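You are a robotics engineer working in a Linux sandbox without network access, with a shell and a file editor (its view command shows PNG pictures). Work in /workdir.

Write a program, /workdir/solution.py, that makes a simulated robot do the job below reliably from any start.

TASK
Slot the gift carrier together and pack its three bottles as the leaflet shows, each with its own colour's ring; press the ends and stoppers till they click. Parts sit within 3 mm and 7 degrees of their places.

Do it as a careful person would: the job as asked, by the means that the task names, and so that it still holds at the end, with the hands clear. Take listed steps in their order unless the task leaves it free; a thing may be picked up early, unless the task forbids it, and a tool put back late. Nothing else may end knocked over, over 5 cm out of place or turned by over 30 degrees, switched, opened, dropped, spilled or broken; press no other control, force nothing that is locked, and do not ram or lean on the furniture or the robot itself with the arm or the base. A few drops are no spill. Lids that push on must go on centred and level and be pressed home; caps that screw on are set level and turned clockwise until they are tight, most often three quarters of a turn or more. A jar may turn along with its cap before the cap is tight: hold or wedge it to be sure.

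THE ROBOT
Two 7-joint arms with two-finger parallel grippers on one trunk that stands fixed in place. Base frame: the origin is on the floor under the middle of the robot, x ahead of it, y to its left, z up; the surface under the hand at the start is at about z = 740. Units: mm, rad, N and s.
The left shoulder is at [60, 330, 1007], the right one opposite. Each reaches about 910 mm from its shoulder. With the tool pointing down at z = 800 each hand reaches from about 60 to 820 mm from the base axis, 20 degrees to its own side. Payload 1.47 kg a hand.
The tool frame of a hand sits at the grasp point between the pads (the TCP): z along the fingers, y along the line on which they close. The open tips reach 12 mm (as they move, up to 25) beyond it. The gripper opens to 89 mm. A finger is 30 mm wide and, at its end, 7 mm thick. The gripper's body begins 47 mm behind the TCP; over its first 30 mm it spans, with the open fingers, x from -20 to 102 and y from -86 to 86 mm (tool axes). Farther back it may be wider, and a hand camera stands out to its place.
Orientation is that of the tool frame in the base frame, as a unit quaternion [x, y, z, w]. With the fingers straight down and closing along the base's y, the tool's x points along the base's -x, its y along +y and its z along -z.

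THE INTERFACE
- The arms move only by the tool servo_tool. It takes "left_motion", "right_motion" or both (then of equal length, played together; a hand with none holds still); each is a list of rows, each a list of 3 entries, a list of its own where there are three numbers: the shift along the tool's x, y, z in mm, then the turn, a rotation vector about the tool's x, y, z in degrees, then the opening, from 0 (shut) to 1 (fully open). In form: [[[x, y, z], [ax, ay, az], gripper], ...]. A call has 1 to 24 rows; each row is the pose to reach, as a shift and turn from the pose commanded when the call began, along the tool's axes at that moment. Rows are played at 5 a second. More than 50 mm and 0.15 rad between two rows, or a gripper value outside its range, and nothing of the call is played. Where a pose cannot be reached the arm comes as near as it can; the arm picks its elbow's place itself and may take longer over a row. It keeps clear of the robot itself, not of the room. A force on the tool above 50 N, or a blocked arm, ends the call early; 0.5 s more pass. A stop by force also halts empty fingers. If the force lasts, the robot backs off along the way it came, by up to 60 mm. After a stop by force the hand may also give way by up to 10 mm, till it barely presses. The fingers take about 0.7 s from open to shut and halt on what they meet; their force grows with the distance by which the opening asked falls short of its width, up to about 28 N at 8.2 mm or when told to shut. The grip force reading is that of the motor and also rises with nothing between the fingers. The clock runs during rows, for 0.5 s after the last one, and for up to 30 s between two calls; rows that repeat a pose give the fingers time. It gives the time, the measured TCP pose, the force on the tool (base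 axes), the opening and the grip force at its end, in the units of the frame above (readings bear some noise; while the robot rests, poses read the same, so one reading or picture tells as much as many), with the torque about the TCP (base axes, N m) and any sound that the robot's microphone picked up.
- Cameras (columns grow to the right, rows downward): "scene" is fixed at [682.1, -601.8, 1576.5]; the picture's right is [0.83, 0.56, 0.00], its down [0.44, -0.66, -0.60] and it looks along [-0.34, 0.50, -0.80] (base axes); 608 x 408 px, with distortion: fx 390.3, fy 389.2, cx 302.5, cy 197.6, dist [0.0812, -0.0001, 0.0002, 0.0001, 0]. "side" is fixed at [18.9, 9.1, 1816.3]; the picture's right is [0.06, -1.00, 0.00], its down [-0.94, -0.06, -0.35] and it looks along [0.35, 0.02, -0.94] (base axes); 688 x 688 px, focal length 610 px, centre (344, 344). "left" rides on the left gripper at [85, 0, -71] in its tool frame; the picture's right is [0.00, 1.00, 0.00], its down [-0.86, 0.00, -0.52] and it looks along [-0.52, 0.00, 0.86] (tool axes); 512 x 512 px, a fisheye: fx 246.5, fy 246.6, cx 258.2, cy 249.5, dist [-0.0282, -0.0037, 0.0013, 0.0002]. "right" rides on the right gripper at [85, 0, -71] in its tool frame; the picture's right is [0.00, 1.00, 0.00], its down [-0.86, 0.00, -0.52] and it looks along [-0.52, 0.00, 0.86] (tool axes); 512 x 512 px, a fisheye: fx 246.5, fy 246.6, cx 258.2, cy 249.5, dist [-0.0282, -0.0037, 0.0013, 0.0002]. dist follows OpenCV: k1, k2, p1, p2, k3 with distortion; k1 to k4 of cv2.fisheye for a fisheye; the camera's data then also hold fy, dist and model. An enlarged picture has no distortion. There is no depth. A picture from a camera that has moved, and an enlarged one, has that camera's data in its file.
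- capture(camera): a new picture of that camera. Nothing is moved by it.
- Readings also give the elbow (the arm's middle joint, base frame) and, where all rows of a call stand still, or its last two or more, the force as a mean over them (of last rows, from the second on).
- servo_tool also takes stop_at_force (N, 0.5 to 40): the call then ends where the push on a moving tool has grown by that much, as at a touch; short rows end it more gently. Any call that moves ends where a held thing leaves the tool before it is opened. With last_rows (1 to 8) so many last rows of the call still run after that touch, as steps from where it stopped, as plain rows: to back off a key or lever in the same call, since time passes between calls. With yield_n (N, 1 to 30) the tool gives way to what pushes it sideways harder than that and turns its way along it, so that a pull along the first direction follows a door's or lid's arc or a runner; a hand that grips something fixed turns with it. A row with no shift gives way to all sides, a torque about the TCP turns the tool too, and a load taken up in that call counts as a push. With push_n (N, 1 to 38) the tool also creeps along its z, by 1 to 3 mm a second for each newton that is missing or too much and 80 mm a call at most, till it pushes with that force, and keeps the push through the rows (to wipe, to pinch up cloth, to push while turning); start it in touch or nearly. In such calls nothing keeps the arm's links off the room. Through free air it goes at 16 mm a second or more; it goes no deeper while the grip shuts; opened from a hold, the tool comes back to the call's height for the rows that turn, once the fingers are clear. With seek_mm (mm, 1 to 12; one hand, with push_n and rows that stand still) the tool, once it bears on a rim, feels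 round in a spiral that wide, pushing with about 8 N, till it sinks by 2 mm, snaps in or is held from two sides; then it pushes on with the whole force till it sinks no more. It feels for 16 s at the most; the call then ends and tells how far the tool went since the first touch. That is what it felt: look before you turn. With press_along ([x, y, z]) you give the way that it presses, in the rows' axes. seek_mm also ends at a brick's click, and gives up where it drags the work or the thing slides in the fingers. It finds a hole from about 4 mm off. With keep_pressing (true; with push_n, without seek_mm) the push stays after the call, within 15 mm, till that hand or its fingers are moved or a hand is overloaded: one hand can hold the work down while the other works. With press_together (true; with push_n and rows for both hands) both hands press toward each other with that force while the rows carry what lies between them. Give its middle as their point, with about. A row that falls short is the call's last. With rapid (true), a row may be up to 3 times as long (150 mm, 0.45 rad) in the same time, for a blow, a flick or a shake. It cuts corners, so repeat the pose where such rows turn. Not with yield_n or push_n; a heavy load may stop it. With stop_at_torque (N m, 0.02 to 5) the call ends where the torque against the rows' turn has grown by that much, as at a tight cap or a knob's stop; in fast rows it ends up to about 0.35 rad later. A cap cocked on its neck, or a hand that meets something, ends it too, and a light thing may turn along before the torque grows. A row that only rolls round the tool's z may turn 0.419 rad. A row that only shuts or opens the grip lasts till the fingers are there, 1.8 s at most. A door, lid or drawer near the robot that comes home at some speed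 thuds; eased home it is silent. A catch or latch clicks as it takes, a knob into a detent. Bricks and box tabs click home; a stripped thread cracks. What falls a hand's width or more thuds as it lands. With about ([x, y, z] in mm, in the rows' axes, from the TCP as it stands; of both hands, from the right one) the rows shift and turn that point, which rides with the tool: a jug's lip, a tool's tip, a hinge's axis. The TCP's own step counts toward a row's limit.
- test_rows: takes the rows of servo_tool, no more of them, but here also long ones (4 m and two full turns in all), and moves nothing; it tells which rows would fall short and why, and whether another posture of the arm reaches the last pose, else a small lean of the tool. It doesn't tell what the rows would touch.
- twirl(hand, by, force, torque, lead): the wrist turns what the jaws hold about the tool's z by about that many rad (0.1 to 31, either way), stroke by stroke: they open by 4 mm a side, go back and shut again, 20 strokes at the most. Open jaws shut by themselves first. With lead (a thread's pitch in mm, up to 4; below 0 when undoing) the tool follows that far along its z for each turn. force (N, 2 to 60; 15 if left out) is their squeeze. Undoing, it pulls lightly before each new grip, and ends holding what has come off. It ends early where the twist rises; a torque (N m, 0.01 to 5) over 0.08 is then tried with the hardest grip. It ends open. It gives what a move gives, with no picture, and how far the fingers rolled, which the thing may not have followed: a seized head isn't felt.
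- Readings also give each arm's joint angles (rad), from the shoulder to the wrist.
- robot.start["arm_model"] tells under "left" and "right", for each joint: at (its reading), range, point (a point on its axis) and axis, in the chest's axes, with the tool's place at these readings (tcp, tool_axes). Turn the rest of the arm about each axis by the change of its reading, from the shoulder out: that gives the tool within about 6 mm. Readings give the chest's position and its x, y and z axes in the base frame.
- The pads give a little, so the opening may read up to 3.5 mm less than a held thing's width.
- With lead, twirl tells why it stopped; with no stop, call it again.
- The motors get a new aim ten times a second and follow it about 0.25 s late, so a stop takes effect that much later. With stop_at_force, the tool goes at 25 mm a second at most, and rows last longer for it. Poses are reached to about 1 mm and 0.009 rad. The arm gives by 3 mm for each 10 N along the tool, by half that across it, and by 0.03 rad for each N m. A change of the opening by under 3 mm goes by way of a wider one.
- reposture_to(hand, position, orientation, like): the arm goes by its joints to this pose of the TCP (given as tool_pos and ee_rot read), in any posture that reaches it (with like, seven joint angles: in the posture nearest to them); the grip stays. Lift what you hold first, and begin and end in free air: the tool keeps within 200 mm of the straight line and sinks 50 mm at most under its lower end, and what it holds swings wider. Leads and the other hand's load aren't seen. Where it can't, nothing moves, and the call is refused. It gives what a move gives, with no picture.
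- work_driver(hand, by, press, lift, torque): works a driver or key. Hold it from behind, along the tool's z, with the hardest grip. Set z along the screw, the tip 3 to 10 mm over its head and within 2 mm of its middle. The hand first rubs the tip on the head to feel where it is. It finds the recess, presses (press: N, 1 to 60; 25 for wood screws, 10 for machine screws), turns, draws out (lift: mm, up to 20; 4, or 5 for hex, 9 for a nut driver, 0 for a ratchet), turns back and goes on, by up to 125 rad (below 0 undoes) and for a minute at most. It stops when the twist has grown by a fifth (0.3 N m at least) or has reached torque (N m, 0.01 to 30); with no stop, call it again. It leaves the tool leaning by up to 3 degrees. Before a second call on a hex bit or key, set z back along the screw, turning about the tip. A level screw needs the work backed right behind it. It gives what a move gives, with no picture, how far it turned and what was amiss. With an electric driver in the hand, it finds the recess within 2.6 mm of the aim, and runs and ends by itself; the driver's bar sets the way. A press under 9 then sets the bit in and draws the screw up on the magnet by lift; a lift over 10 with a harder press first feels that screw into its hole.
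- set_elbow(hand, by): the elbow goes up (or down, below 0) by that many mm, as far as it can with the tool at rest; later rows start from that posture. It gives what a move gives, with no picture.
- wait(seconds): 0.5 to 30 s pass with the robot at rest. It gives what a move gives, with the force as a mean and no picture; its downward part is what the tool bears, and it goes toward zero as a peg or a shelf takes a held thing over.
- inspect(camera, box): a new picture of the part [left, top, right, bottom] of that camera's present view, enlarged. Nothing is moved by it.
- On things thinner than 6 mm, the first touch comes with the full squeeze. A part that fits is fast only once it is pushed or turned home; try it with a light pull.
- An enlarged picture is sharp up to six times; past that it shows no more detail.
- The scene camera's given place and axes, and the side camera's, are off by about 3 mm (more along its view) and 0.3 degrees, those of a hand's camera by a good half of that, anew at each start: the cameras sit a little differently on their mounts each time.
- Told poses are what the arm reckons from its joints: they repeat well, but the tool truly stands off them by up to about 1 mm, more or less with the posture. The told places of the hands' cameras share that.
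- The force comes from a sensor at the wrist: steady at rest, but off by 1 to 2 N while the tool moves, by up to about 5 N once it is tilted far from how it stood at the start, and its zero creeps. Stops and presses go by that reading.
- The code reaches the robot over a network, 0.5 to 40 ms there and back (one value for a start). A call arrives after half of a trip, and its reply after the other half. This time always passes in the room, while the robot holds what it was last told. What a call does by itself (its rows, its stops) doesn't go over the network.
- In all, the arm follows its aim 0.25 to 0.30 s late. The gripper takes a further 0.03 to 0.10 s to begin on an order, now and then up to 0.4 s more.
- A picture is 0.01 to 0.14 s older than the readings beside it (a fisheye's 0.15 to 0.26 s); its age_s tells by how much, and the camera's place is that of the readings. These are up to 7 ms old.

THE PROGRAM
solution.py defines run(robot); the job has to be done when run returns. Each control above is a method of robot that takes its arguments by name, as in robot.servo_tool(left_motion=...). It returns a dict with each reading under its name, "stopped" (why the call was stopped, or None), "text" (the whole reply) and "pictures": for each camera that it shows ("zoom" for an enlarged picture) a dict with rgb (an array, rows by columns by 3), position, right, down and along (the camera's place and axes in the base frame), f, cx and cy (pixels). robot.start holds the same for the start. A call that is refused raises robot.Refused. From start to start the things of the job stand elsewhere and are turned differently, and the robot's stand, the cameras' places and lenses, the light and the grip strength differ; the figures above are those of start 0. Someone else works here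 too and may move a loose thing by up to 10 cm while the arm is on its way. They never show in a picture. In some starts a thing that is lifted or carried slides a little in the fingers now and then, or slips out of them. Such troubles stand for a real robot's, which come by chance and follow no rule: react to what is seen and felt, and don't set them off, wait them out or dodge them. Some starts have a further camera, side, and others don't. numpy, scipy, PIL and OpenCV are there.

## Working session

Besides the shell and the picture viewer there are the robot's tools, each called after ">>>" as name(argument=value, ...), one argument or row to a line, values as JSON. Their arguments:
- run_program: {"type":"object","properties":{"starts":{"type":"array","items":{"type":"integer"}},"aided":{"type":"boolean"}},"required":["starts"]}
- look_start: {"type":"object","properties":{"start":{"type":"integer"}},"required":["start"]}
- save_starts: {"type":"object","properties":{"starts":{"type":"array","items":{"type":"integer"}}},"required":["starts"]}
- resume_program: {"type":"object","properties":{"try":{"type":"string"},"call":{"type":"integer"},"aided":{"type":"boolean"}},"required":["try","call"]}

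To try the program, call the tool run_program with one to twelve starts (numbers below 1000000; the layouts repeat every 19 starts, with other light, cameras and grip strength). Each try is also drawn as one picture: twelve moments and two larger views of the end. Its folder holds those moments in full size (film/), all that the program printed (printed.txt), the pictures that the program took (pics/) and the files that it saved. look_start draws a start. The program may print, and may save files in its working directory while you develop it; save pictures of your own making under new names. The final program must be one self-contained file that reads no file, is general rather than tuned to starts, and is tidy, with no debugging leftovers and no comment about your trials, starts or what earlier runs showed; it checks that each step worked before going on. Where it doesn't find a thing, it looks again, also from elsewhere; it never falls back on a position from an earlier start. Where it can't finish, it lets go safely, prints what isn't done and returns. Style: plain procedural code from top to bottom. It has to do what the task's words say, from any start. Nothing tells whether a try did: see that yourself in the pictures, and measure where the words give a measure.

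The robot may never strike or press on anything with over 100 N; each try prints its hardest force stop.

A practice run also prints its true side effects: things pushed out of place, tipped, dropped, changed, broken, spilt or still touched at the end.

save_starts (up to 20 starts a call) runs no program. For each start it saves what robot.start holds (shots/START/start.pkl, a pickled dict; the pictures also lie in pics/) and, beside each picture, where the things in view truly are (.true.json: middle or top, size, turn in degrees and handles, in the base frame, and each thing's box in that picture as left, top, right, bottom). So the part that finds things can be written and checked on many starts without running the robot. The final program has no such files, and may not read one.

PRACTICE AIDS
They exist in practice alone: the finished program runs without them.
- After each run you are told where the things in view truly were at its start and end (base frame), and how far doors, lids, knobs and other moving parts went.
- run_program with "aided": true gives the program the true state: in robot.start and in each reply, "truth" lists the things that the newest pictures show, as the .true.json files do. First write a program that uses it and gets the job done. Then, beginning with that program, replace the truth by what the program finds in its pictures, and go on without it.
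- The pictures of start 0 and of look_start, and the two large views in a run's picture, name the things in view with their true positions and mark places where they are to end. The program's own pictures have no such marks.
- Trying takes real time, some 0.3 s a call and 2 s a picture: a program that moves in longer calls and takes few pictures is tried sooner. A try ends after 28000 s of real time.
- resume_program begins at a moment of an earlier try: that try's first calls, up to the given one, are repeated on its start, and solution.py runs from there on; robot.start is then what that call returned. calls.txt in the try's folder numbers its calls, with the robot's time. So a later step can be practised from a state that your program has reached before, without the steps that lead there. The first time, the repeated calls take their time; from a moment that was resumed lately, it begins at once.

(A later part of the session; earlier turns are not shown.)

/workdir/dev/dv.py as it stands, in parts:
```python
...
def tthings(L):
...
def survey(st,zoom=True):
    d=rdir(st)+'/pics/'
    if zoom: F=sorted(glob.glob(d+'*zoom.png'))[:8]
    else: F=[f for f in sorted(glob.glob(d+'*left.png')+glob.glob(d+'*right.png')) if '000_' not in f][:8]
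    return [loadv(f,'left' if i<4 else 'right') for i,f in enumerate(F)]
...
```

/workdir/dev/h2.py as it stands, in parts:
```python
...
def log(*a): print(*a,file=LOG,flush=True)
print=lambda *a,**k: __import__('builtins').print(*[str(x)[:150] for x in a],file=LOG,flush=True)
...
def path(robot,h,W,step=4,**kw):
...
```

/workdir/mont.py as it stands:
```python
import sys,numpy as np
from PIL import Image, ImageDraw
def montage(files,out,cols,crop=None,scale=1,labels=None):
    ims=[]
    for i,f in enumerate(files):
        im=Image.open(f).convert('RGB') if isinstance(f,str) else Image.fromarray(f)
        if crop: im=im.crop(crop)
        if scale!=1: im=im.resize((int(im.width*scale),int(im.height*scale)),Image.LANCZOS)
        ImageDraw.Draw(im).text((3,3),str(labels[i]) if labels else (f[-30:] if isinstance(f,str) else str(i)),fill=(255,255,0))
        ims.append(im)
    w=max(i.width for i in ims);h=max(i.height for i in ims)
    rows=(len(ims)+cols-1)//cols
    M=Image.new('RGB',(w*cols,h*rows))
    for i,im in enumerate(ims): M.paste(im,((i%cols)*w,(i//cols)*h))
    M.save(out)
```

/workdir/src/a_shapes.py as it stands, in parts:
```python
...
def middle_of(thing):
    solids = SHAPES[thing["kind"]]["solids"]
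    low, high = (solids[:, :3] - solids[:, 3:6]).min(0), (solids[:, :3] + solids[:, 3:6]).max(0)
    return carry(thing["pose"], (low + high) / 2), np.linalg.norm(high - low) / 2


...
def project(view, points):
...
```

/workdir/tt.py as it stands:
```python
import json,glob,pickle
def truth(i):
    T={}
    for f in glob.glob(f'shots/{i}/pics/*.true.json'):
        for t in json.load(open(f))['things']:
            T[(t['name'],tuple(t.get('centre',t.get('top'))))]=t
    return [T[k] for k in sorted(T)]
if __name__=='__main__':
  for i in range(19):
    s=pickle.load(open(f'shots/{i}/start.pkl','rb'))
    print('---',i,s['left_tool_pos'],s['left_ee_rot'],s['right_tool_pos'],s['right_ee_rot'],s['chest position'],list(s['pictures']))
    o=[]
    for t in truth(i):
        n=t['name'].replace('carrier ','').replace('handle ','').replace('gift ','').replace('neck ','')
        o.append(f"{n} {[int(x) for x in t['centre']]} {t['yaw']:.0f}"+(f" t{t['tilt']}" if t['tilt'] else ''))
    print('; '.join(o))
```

View /workdir/v/a.png

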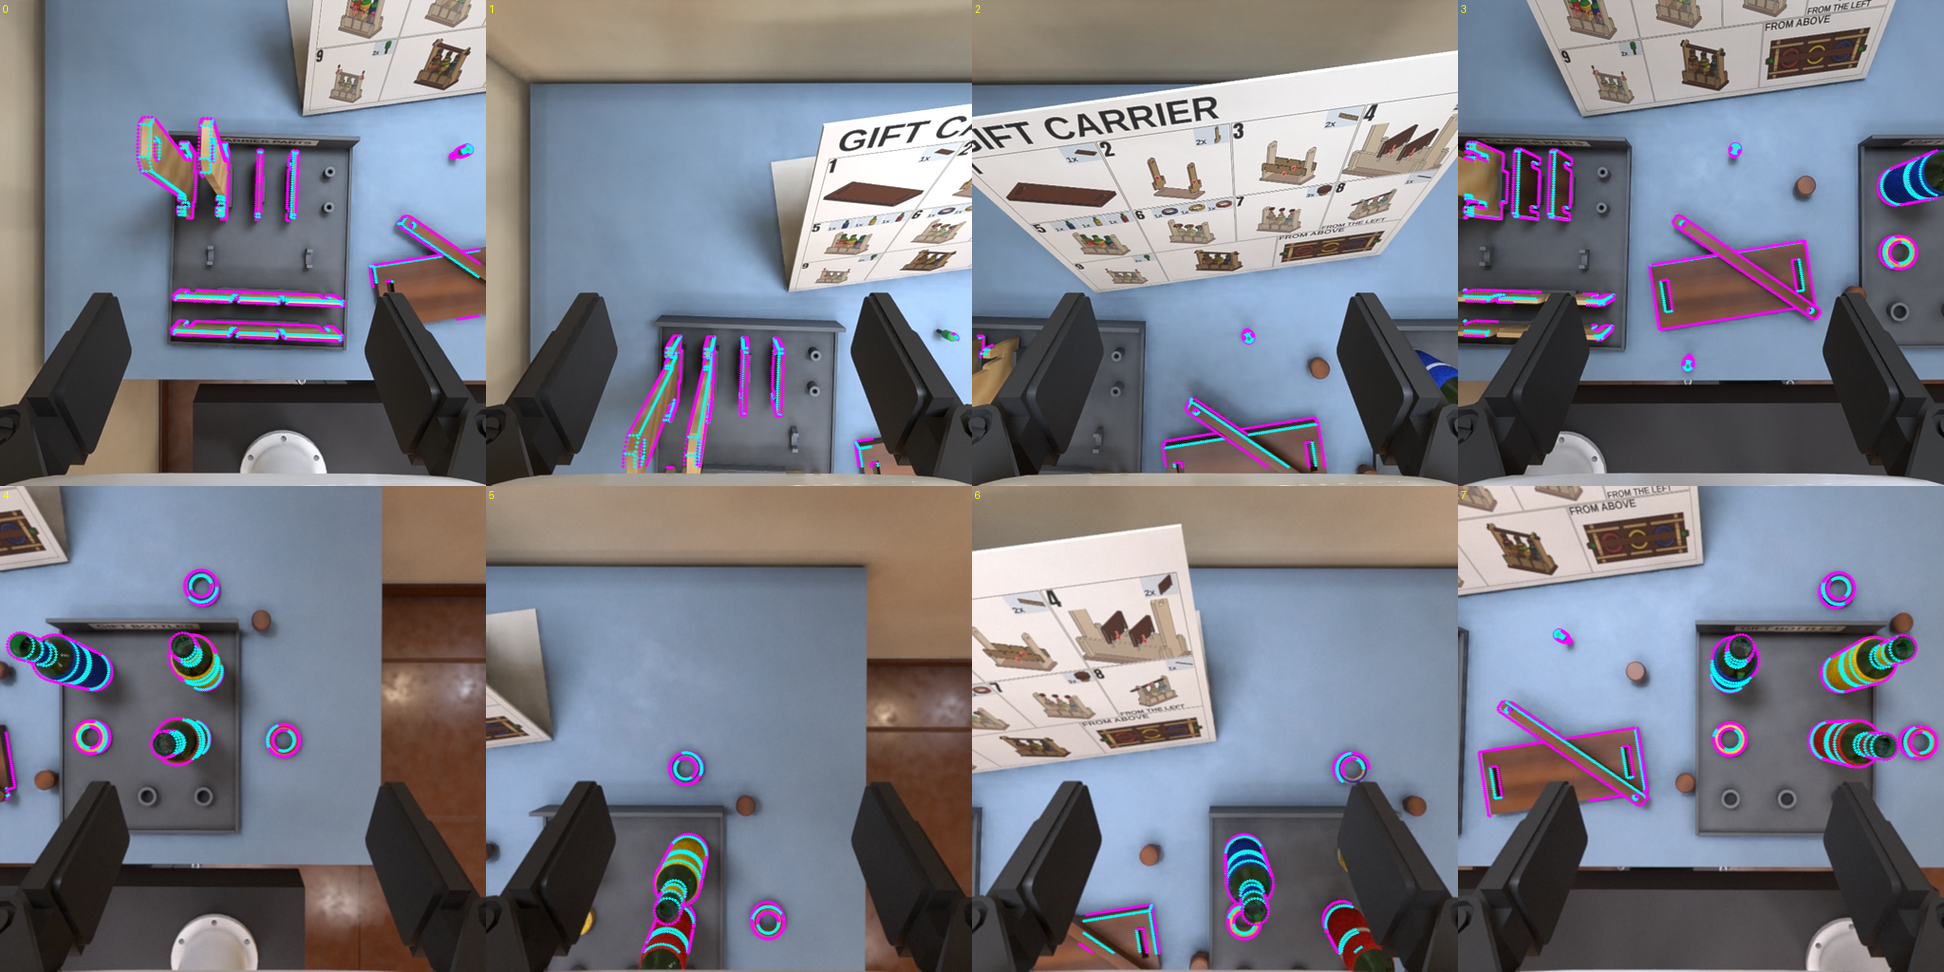

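View /workdir/v/b.png

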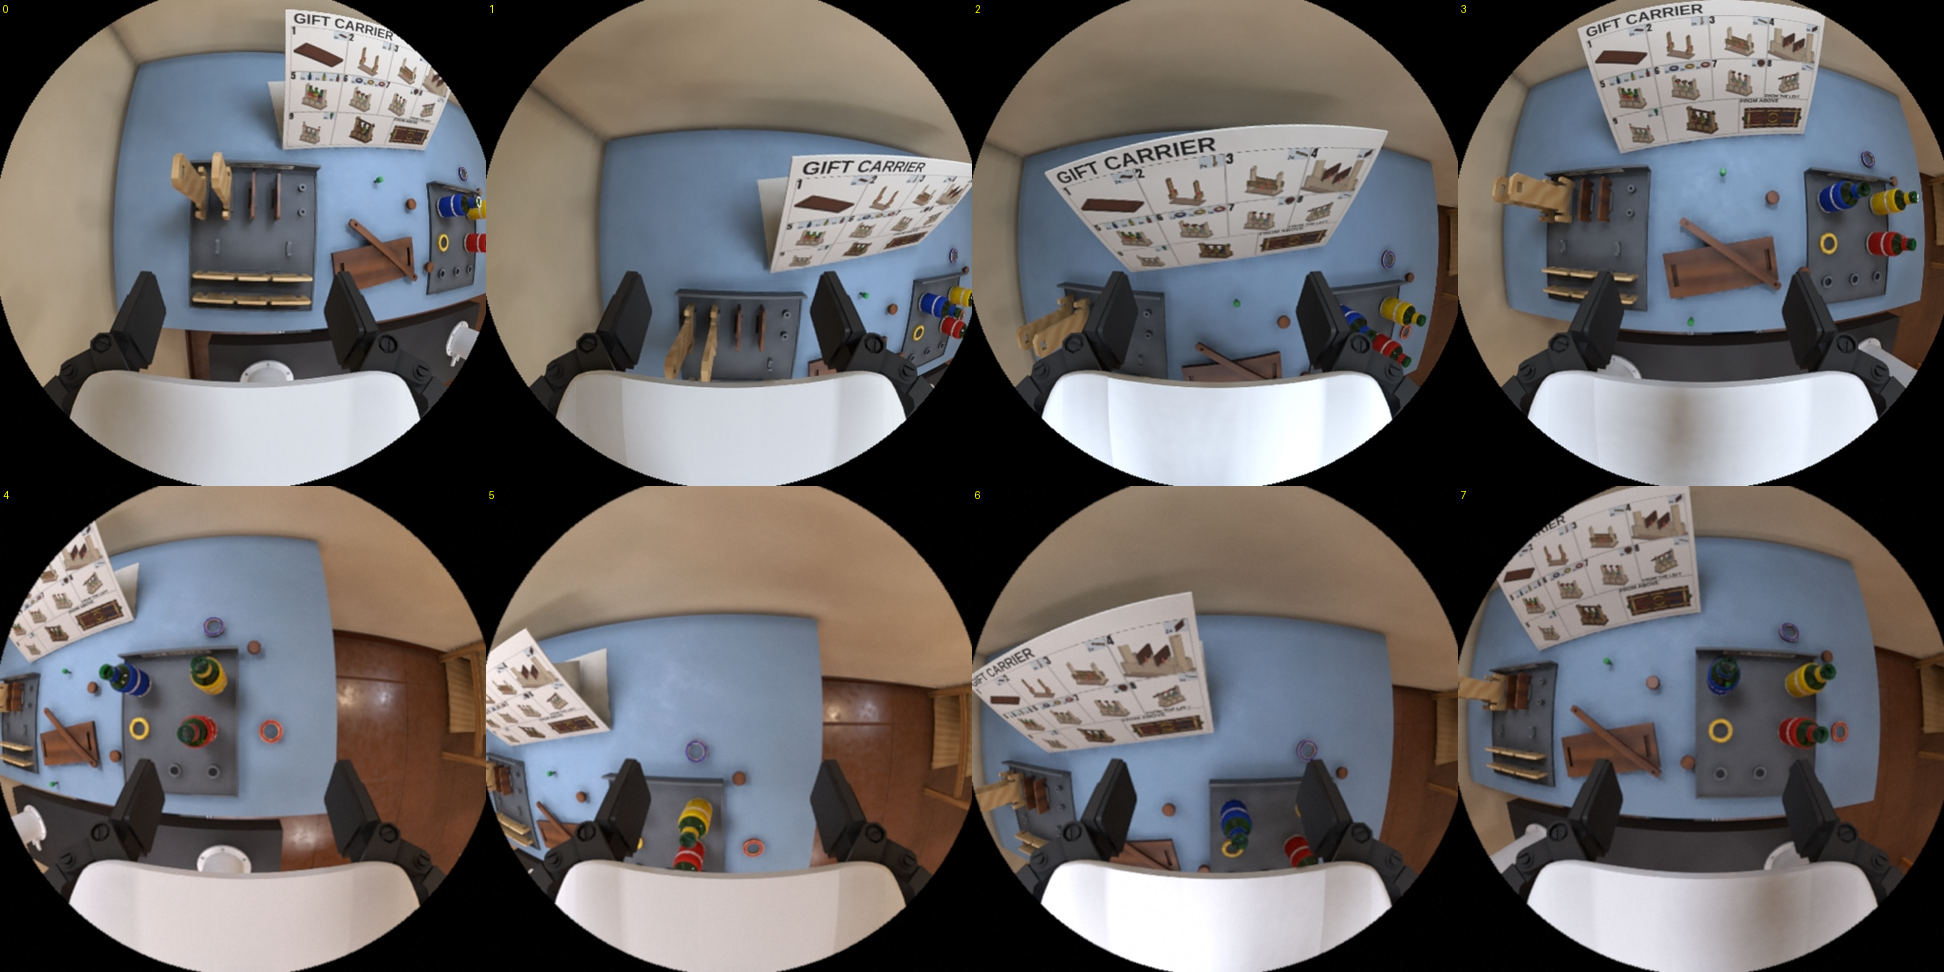

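View /workdir/start0/pics/000_scene.png

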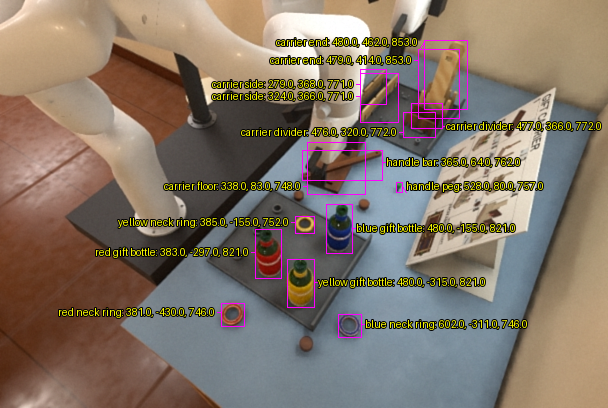

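```bash
cd /workdir; cat > dev/t2.py <<'E'
import sys; sys.path.insert(0,'/workdir/dev')
from dv import *
ims=[]
for st in (19,24,32,37):
    V=survey(st); T=tthings(truth(st%19))
    for t in T:
        if t['kind'] in('ring','peg'):
            c,_=middle_of(t); U=[project(v,c[None])[0] for v in V]
            i=np.argmin([np.linalg.norm(u-[256,200]) for u in U]); u=U[i]
            ims.append(cv2.resize(cv2.getRectSubPix(V[i]['rgb'],(60,60),tuple(u)),None,fx=3,fy=3,interpolation=cv2.INTER_CUBIC))
montage(ims,'v/a.png',10)
E
python3 dev/t2.py; ls runs; ls runs/016*/pics | head -80; head -c 1500 runs/008_start29/log.txt; ls runs/008_start29/pics/*.png | xargs -n1 basename | tr '\n' ' '
```

```text
002_start1
003_start1
004_start0
005_start0
006_start0
007_start19
007_start20
007_start21
007_start22
007_start23
007_start24
007_start25
007_start26
007_start27
007_start28
008_start29
008_start30
008_start31
008_start32
008_start33
008_start34
008_start35
008_start36
008_start37
009_start4
010_start11
011_start11
012_start11
013_start11
014_start11
015_start11
016_start11
017_start11
018_start11
019_start11
020_start11
096_scene.json
096_scene.png
097_left.json
097_left.png
098_right.json
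098_right.png
100_side.json
100_side.png
101_scene.json
101_scene.png
113_scene.json
113_scene.png
124_scene.json
124_scene.png
135_scene.json
135_scene.png
166_scene.json
166_scene.png
173_zoom.json
173_zoom.png
184_zoom.json
184_zoom.png
195_zoom.json
195_zoom.png
200_scene.json
200_scene.png
202_side.json
202_side.png
208_scene.json
208_scene.png
209_zoom.json
209_zoom.png
left pos [412.6, 69.0, 1020.0] rot [-0.073, 0.997, 0.001, -0.001] F [0.2, 0.2, 0.7] T [-0.04, 0.02, 0.0] w 88.9 gf 0.0 j [1.206, -0.152, -0.532, 2.03, -0.082, 1.246, -2.29] ['clock: 44.1']
left pos [413.4, 69.0, 1019.8] rot [0.758, -0.653, -0.001, 0.001] F [-0.3, 0.2, -0.1] T [-0.04, -0.04, 0.01] w 88.9 gf 0.0 j [1.045, -0.138, -0.386, 2.028, -0.054, 1.244, -0.742] ['clock: 47.3']
left pos [413.1, 68.6, 1020.3] rot [0.997, 0.076, -0.001, 0.001] F [-0.5, 0.2, 0.3] T [-0.03, -0.08, 0.0] w 88.9 gf 0.0 j [0.993, -0.138, -0.337, 2.028, -0.044, 1.243, 0.826] ['clock: 50.5']
left pos [413.0, 68.8, 1020.2] rot [0.651, 0.759, 0.0, 0.001] F [-0.2, 0.2, -0.1] T [-0.04, -0.02, 0.0] w 88.9 gf 0.2 j [0.848, -0.134, -0.197, 2.033, -0.028, 1.237, 2.384] ['clock: 53.7']
left pos [413.0, 68.8, 1020.1] rot [0.651, 0.759, 0.0, 0.001] F [-0.1, 0.2, 0.1] T [-0.03, -0.01, 0.0] w 27.0 gf 0.1 j [0.848, -0.134, -0.197, 2.033, -0.028, 1.237, 2.382] ['clock: 55.7']
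0 [[0.3, -0.2, 0.1], [0.3, -0.2, 0.1], [0.3, -0.2, 0.1], [1.5, 0.1, 0.3], [1.4, 0.1, 0.3], [1.4, 0.1, 0.3], [1.4, 0.1, 0.3], [0.2, -0.5, 0.0], [0.3, -0.5, 0.0], [0.4, -0.5, 0.0], [-0.7, -0.9, 0.0]]
1 [[0.4, -0.3, 0.1], [0.3, -0.4, 0.1], [-0.1, 0.4, 0.1], [-0.1, 0.4, 0.2], [-0.1, 0.4, 0.2], [-0.1, 0.4, 0.2], [-0.1, 0.4, 0.2], [0.2, -0.4, 0.2], [0.2, -0.4, 0.2], [0.2, -0.4, 0.2], [0.2, -0.4, 0.2]]
2 [[0.2, -0.4, 0.2], [0.2, -0.4, 0.2], [0.3, -0.5, 1.0], [0.3, -0.4, 1.0], [0.3, -0.4, 1.0], [0.3, -0.4, 1.0], [0.3, -0.4, 1.0], [0.3, -0.4, 0.2], [0000_left.png 000_right.png 000_scene.png 000_side.png 010_left.png 011_zoom.png 013_left.png 014_zoom.png 017_left.png 018_zoom.png 020_left.png 021_zoom.png 027_right.png 028_zoom.png 030_right.png 031_zoom.png 034_right.png 035_zoom.png 037_right.png 038_zoom.png 040_scene.png 045_zoom.png 047_zoom.png 050_zoom.png 052_zoom.png 053_zoom.png 056_zoom.png 102_zoom.png 104_zoom.png 107_zoom.png 109_zoom.png 110_zoom.png 112_zoom.png 
```

View /workdir/v/a.png

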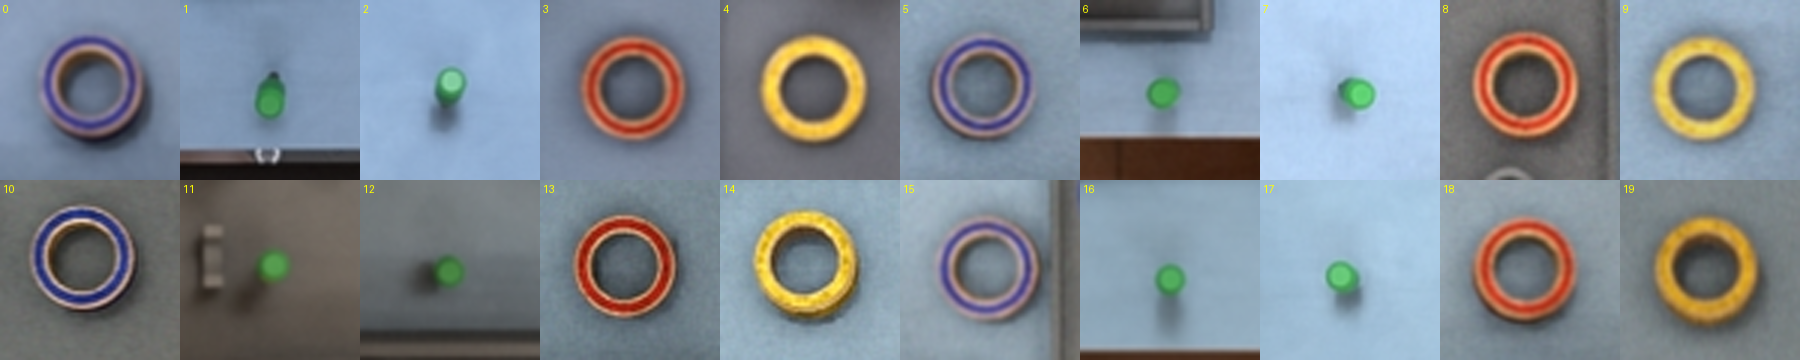

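```bash
cd /workdir; cat > dev/t3.py <<'E'
import sys; sys.path.insert(0,'/workdir/dev')
from dv import *
def ref(rgb):
    L=np.log(rgb[::4,::4].reshape(-1,3)+4.); L=L[(L.mean(1)>4.1)&(L[:,2]-L[:,0]<.7)&(L[:,2]-L[:,1]<.35)]
    b=L[:,2]-L[:,0]; return np.median(L[(b>np.percentile(b,80))&(b<np.percentile(b,96))],0)
for st in range(19,38):
    V=survey(st); R=[ref(v['rgb']) for v in V]
    print(st,' | '.join(f'{r[0]-r[1]:.2f} {r[2]-r[1]:.2f} {r.mean():.1f}' for r in R))
montage([v['rgb'] for st in (32,37) for v in survey(st)[::2]+survey(st)[1:2]],'v/a.png',5,scale=.7)
E
python3 dev/t3.py
```

```text
19 -0.17 0.17 5.1 | -0.17 0.17 5.1 | -0.17 0.18 5.1 | -0.18 0.18 5.1 | -0.12 0.16 5.1 | -0.12 0.16 5.1 | -0.13 0.17 5.2 | -0.14 0.17 5.2
20 -0.15 0.12 5.2 | -0.17 0.13 5.3 | -0.18 0.14 5.2 | -0.16 0.14 5.3 | -0.11 0.10 5.1 | -0.13 0.12 5.0 | -0.13 0.14 5.1 | -0.13 0.13 5.2
21 -0.12 0.09 5.1 | -0.13 0.10 5.0 | -0.14 0.12 5.0 | -0.14 0.11 5.1 | -0.11 0.10 5.1 | -0.12 0.10 5.0 | -0.12 0.12 5.1 | -0.12 0.11 5.1
22 -0.09 0.07 5.3 | -0.10 0.08 5.2 | -0.11 0.09 5.2 | -0.10 0.09 5.2 | -0.15 0.11 5.0 | -0.16 0.13 5.1 | -0.17 0.13 5.1 | -0.16 0.13 5.1
23 -0.14 0.12 5.2 | -0.15 0.11 5.0 | -0.16 0.12 5.1 | -0.15 0.12 5.2 | -0.10 0.08 5.0 | -0.11 0.09 5.0 | -0.11 0.10 5.1 | -0.12 0.10 5.0
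24 -0.11 0.11 5.3 | -0.13 0.12 5.2 | -0.14 0.14 5.3 | -0.14 0.14 5.2 | -0.12 0.09 5.1 | -0.13 0.11 5.1 | -0.14 0.12 5.1 | -0.14 0.11 5.2
25 -0.11 0.11 5.3 | -0.14 0.12 5.1 | -0.15 0.14 5.2 | -0.14 0.14 5.2 | -0.12 0.16 5.1 | -0.14 0.17 5.1 | -0.14 0.17 5.1 | -0.14 0.17 5.1
26 -0.07 0.06 5.1 | -0.08 0.07 5.1 | -0.10 0.09 5.2 | -0.09 0.09 5.2 | -0.09 0.10 5.0 | -0.12 0.12 5.0 | -0.12 0.13 5.1 | -0.11 0.12 5.0
27 -0.11 0.14 5.0 | -0.13 0.14 4.9 | -0.13 0.15 5.0 | -0.12 0.15 5.1 | -0.13 0.14 5.1 | -0.15 0.15 5.1 | -0.16 0.15 5.1 | -0.15 0.15 5.2
28 -0.14 0.13 5.2 | -0.16 0.15 5.3 | -0.16 0.16 5.3 | -0.16 0.15 5.3 | -0.14 0.12 5.2 | -0.15 0.13 5.2 | -0.15 0.14 5.3 | -0.16 0.14 5.3
29 -0.18 0.13 5.1 | -0.19 0.13 5.0 | -0.20 0.14 5.0 | -0.19 0.14 5.0 | -0.13 0.08 4.9 | -0.13 0.08 4.9 | -0.13 0.10 4.9 | -0.13 0.10 5.0
30 -0.14 0.13 5.2 | -0.15 0.13 5.2 | -0.15 0.14 5.1 | -0.15 0.14 5.2 | -0.09 0.09 5.1 | -0.11 0.10 5.0 | -0.10 0.11 5.1 | -0.12 0.11 5.1
31 -0.11 0.06 5.1 | -0.12 0.07 5.1 | -0.13 0.09 5.2 | -0.13 0.09 5.2 | -0.11 0.11 5.4 | -0.12 0.11 5.2 | -0.11 0.11 5.3 | -0.12 0.10 5.4
32 -0.04 0.01 4.9 | -0.05 0.02 4.8 | -0.05 0.03 4.9 | -0.05 0.04 5.1 | -0.14 0.07 5.0 | -0.15 0.08 4.9 | -0.15 0.08 5.0 | -0.15 0.08 5.1
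33 -0.15 0.14 5.1 | -0.17 0.17 5.2 | -0.19 0.17 5.1 | -0.18 0.17 5.1 | -0.15 0.18 5.0 | -0.15 0.17 5.1 | -0.18 0.19 5.0 | -0.17 0.19 5.1
34 -0.10 0.10 5.3 | -0.11 0.12 5.1 | -0.12 0.13 5.2 | -0.12 0.13 5.2 | -0.13 0.11 5.2 | -0.14 0.13 5.2 | -0.15 0.13 5.3 | -0.14 0.13 5.3
35 -0.15 0.11 5.2 | -0.15 0.11 5.1 | -0.16 0.12 5.1 | -0.16 0.12 5.1 | -0.09 0.09 5.1 | -0.10 0.10 5.0 | -0.11 0.11 5.2 | -0.11 0.11 5.1
36 -0.11 0.07 5.3 | -0.11 0.08 5.2 | -0.12 0.09 5.3 | -0.11 0.09 5.3 | -0.10 0.08 5.2 | -0.13 0.10 5.2 | -0.13 0.11 5.3 | -0.13 0.11 5.3
37 -0.15 0.10 5.3 | -0.17 0.11 5.2 | -0.17 0.11 5.2 | -0.16 0.11 5.2 | -0.08 0.03 4.9 | -0.10 0.05 5.0 | -0.11 0.07 5.2 | -0.10 0.06 5.1
```

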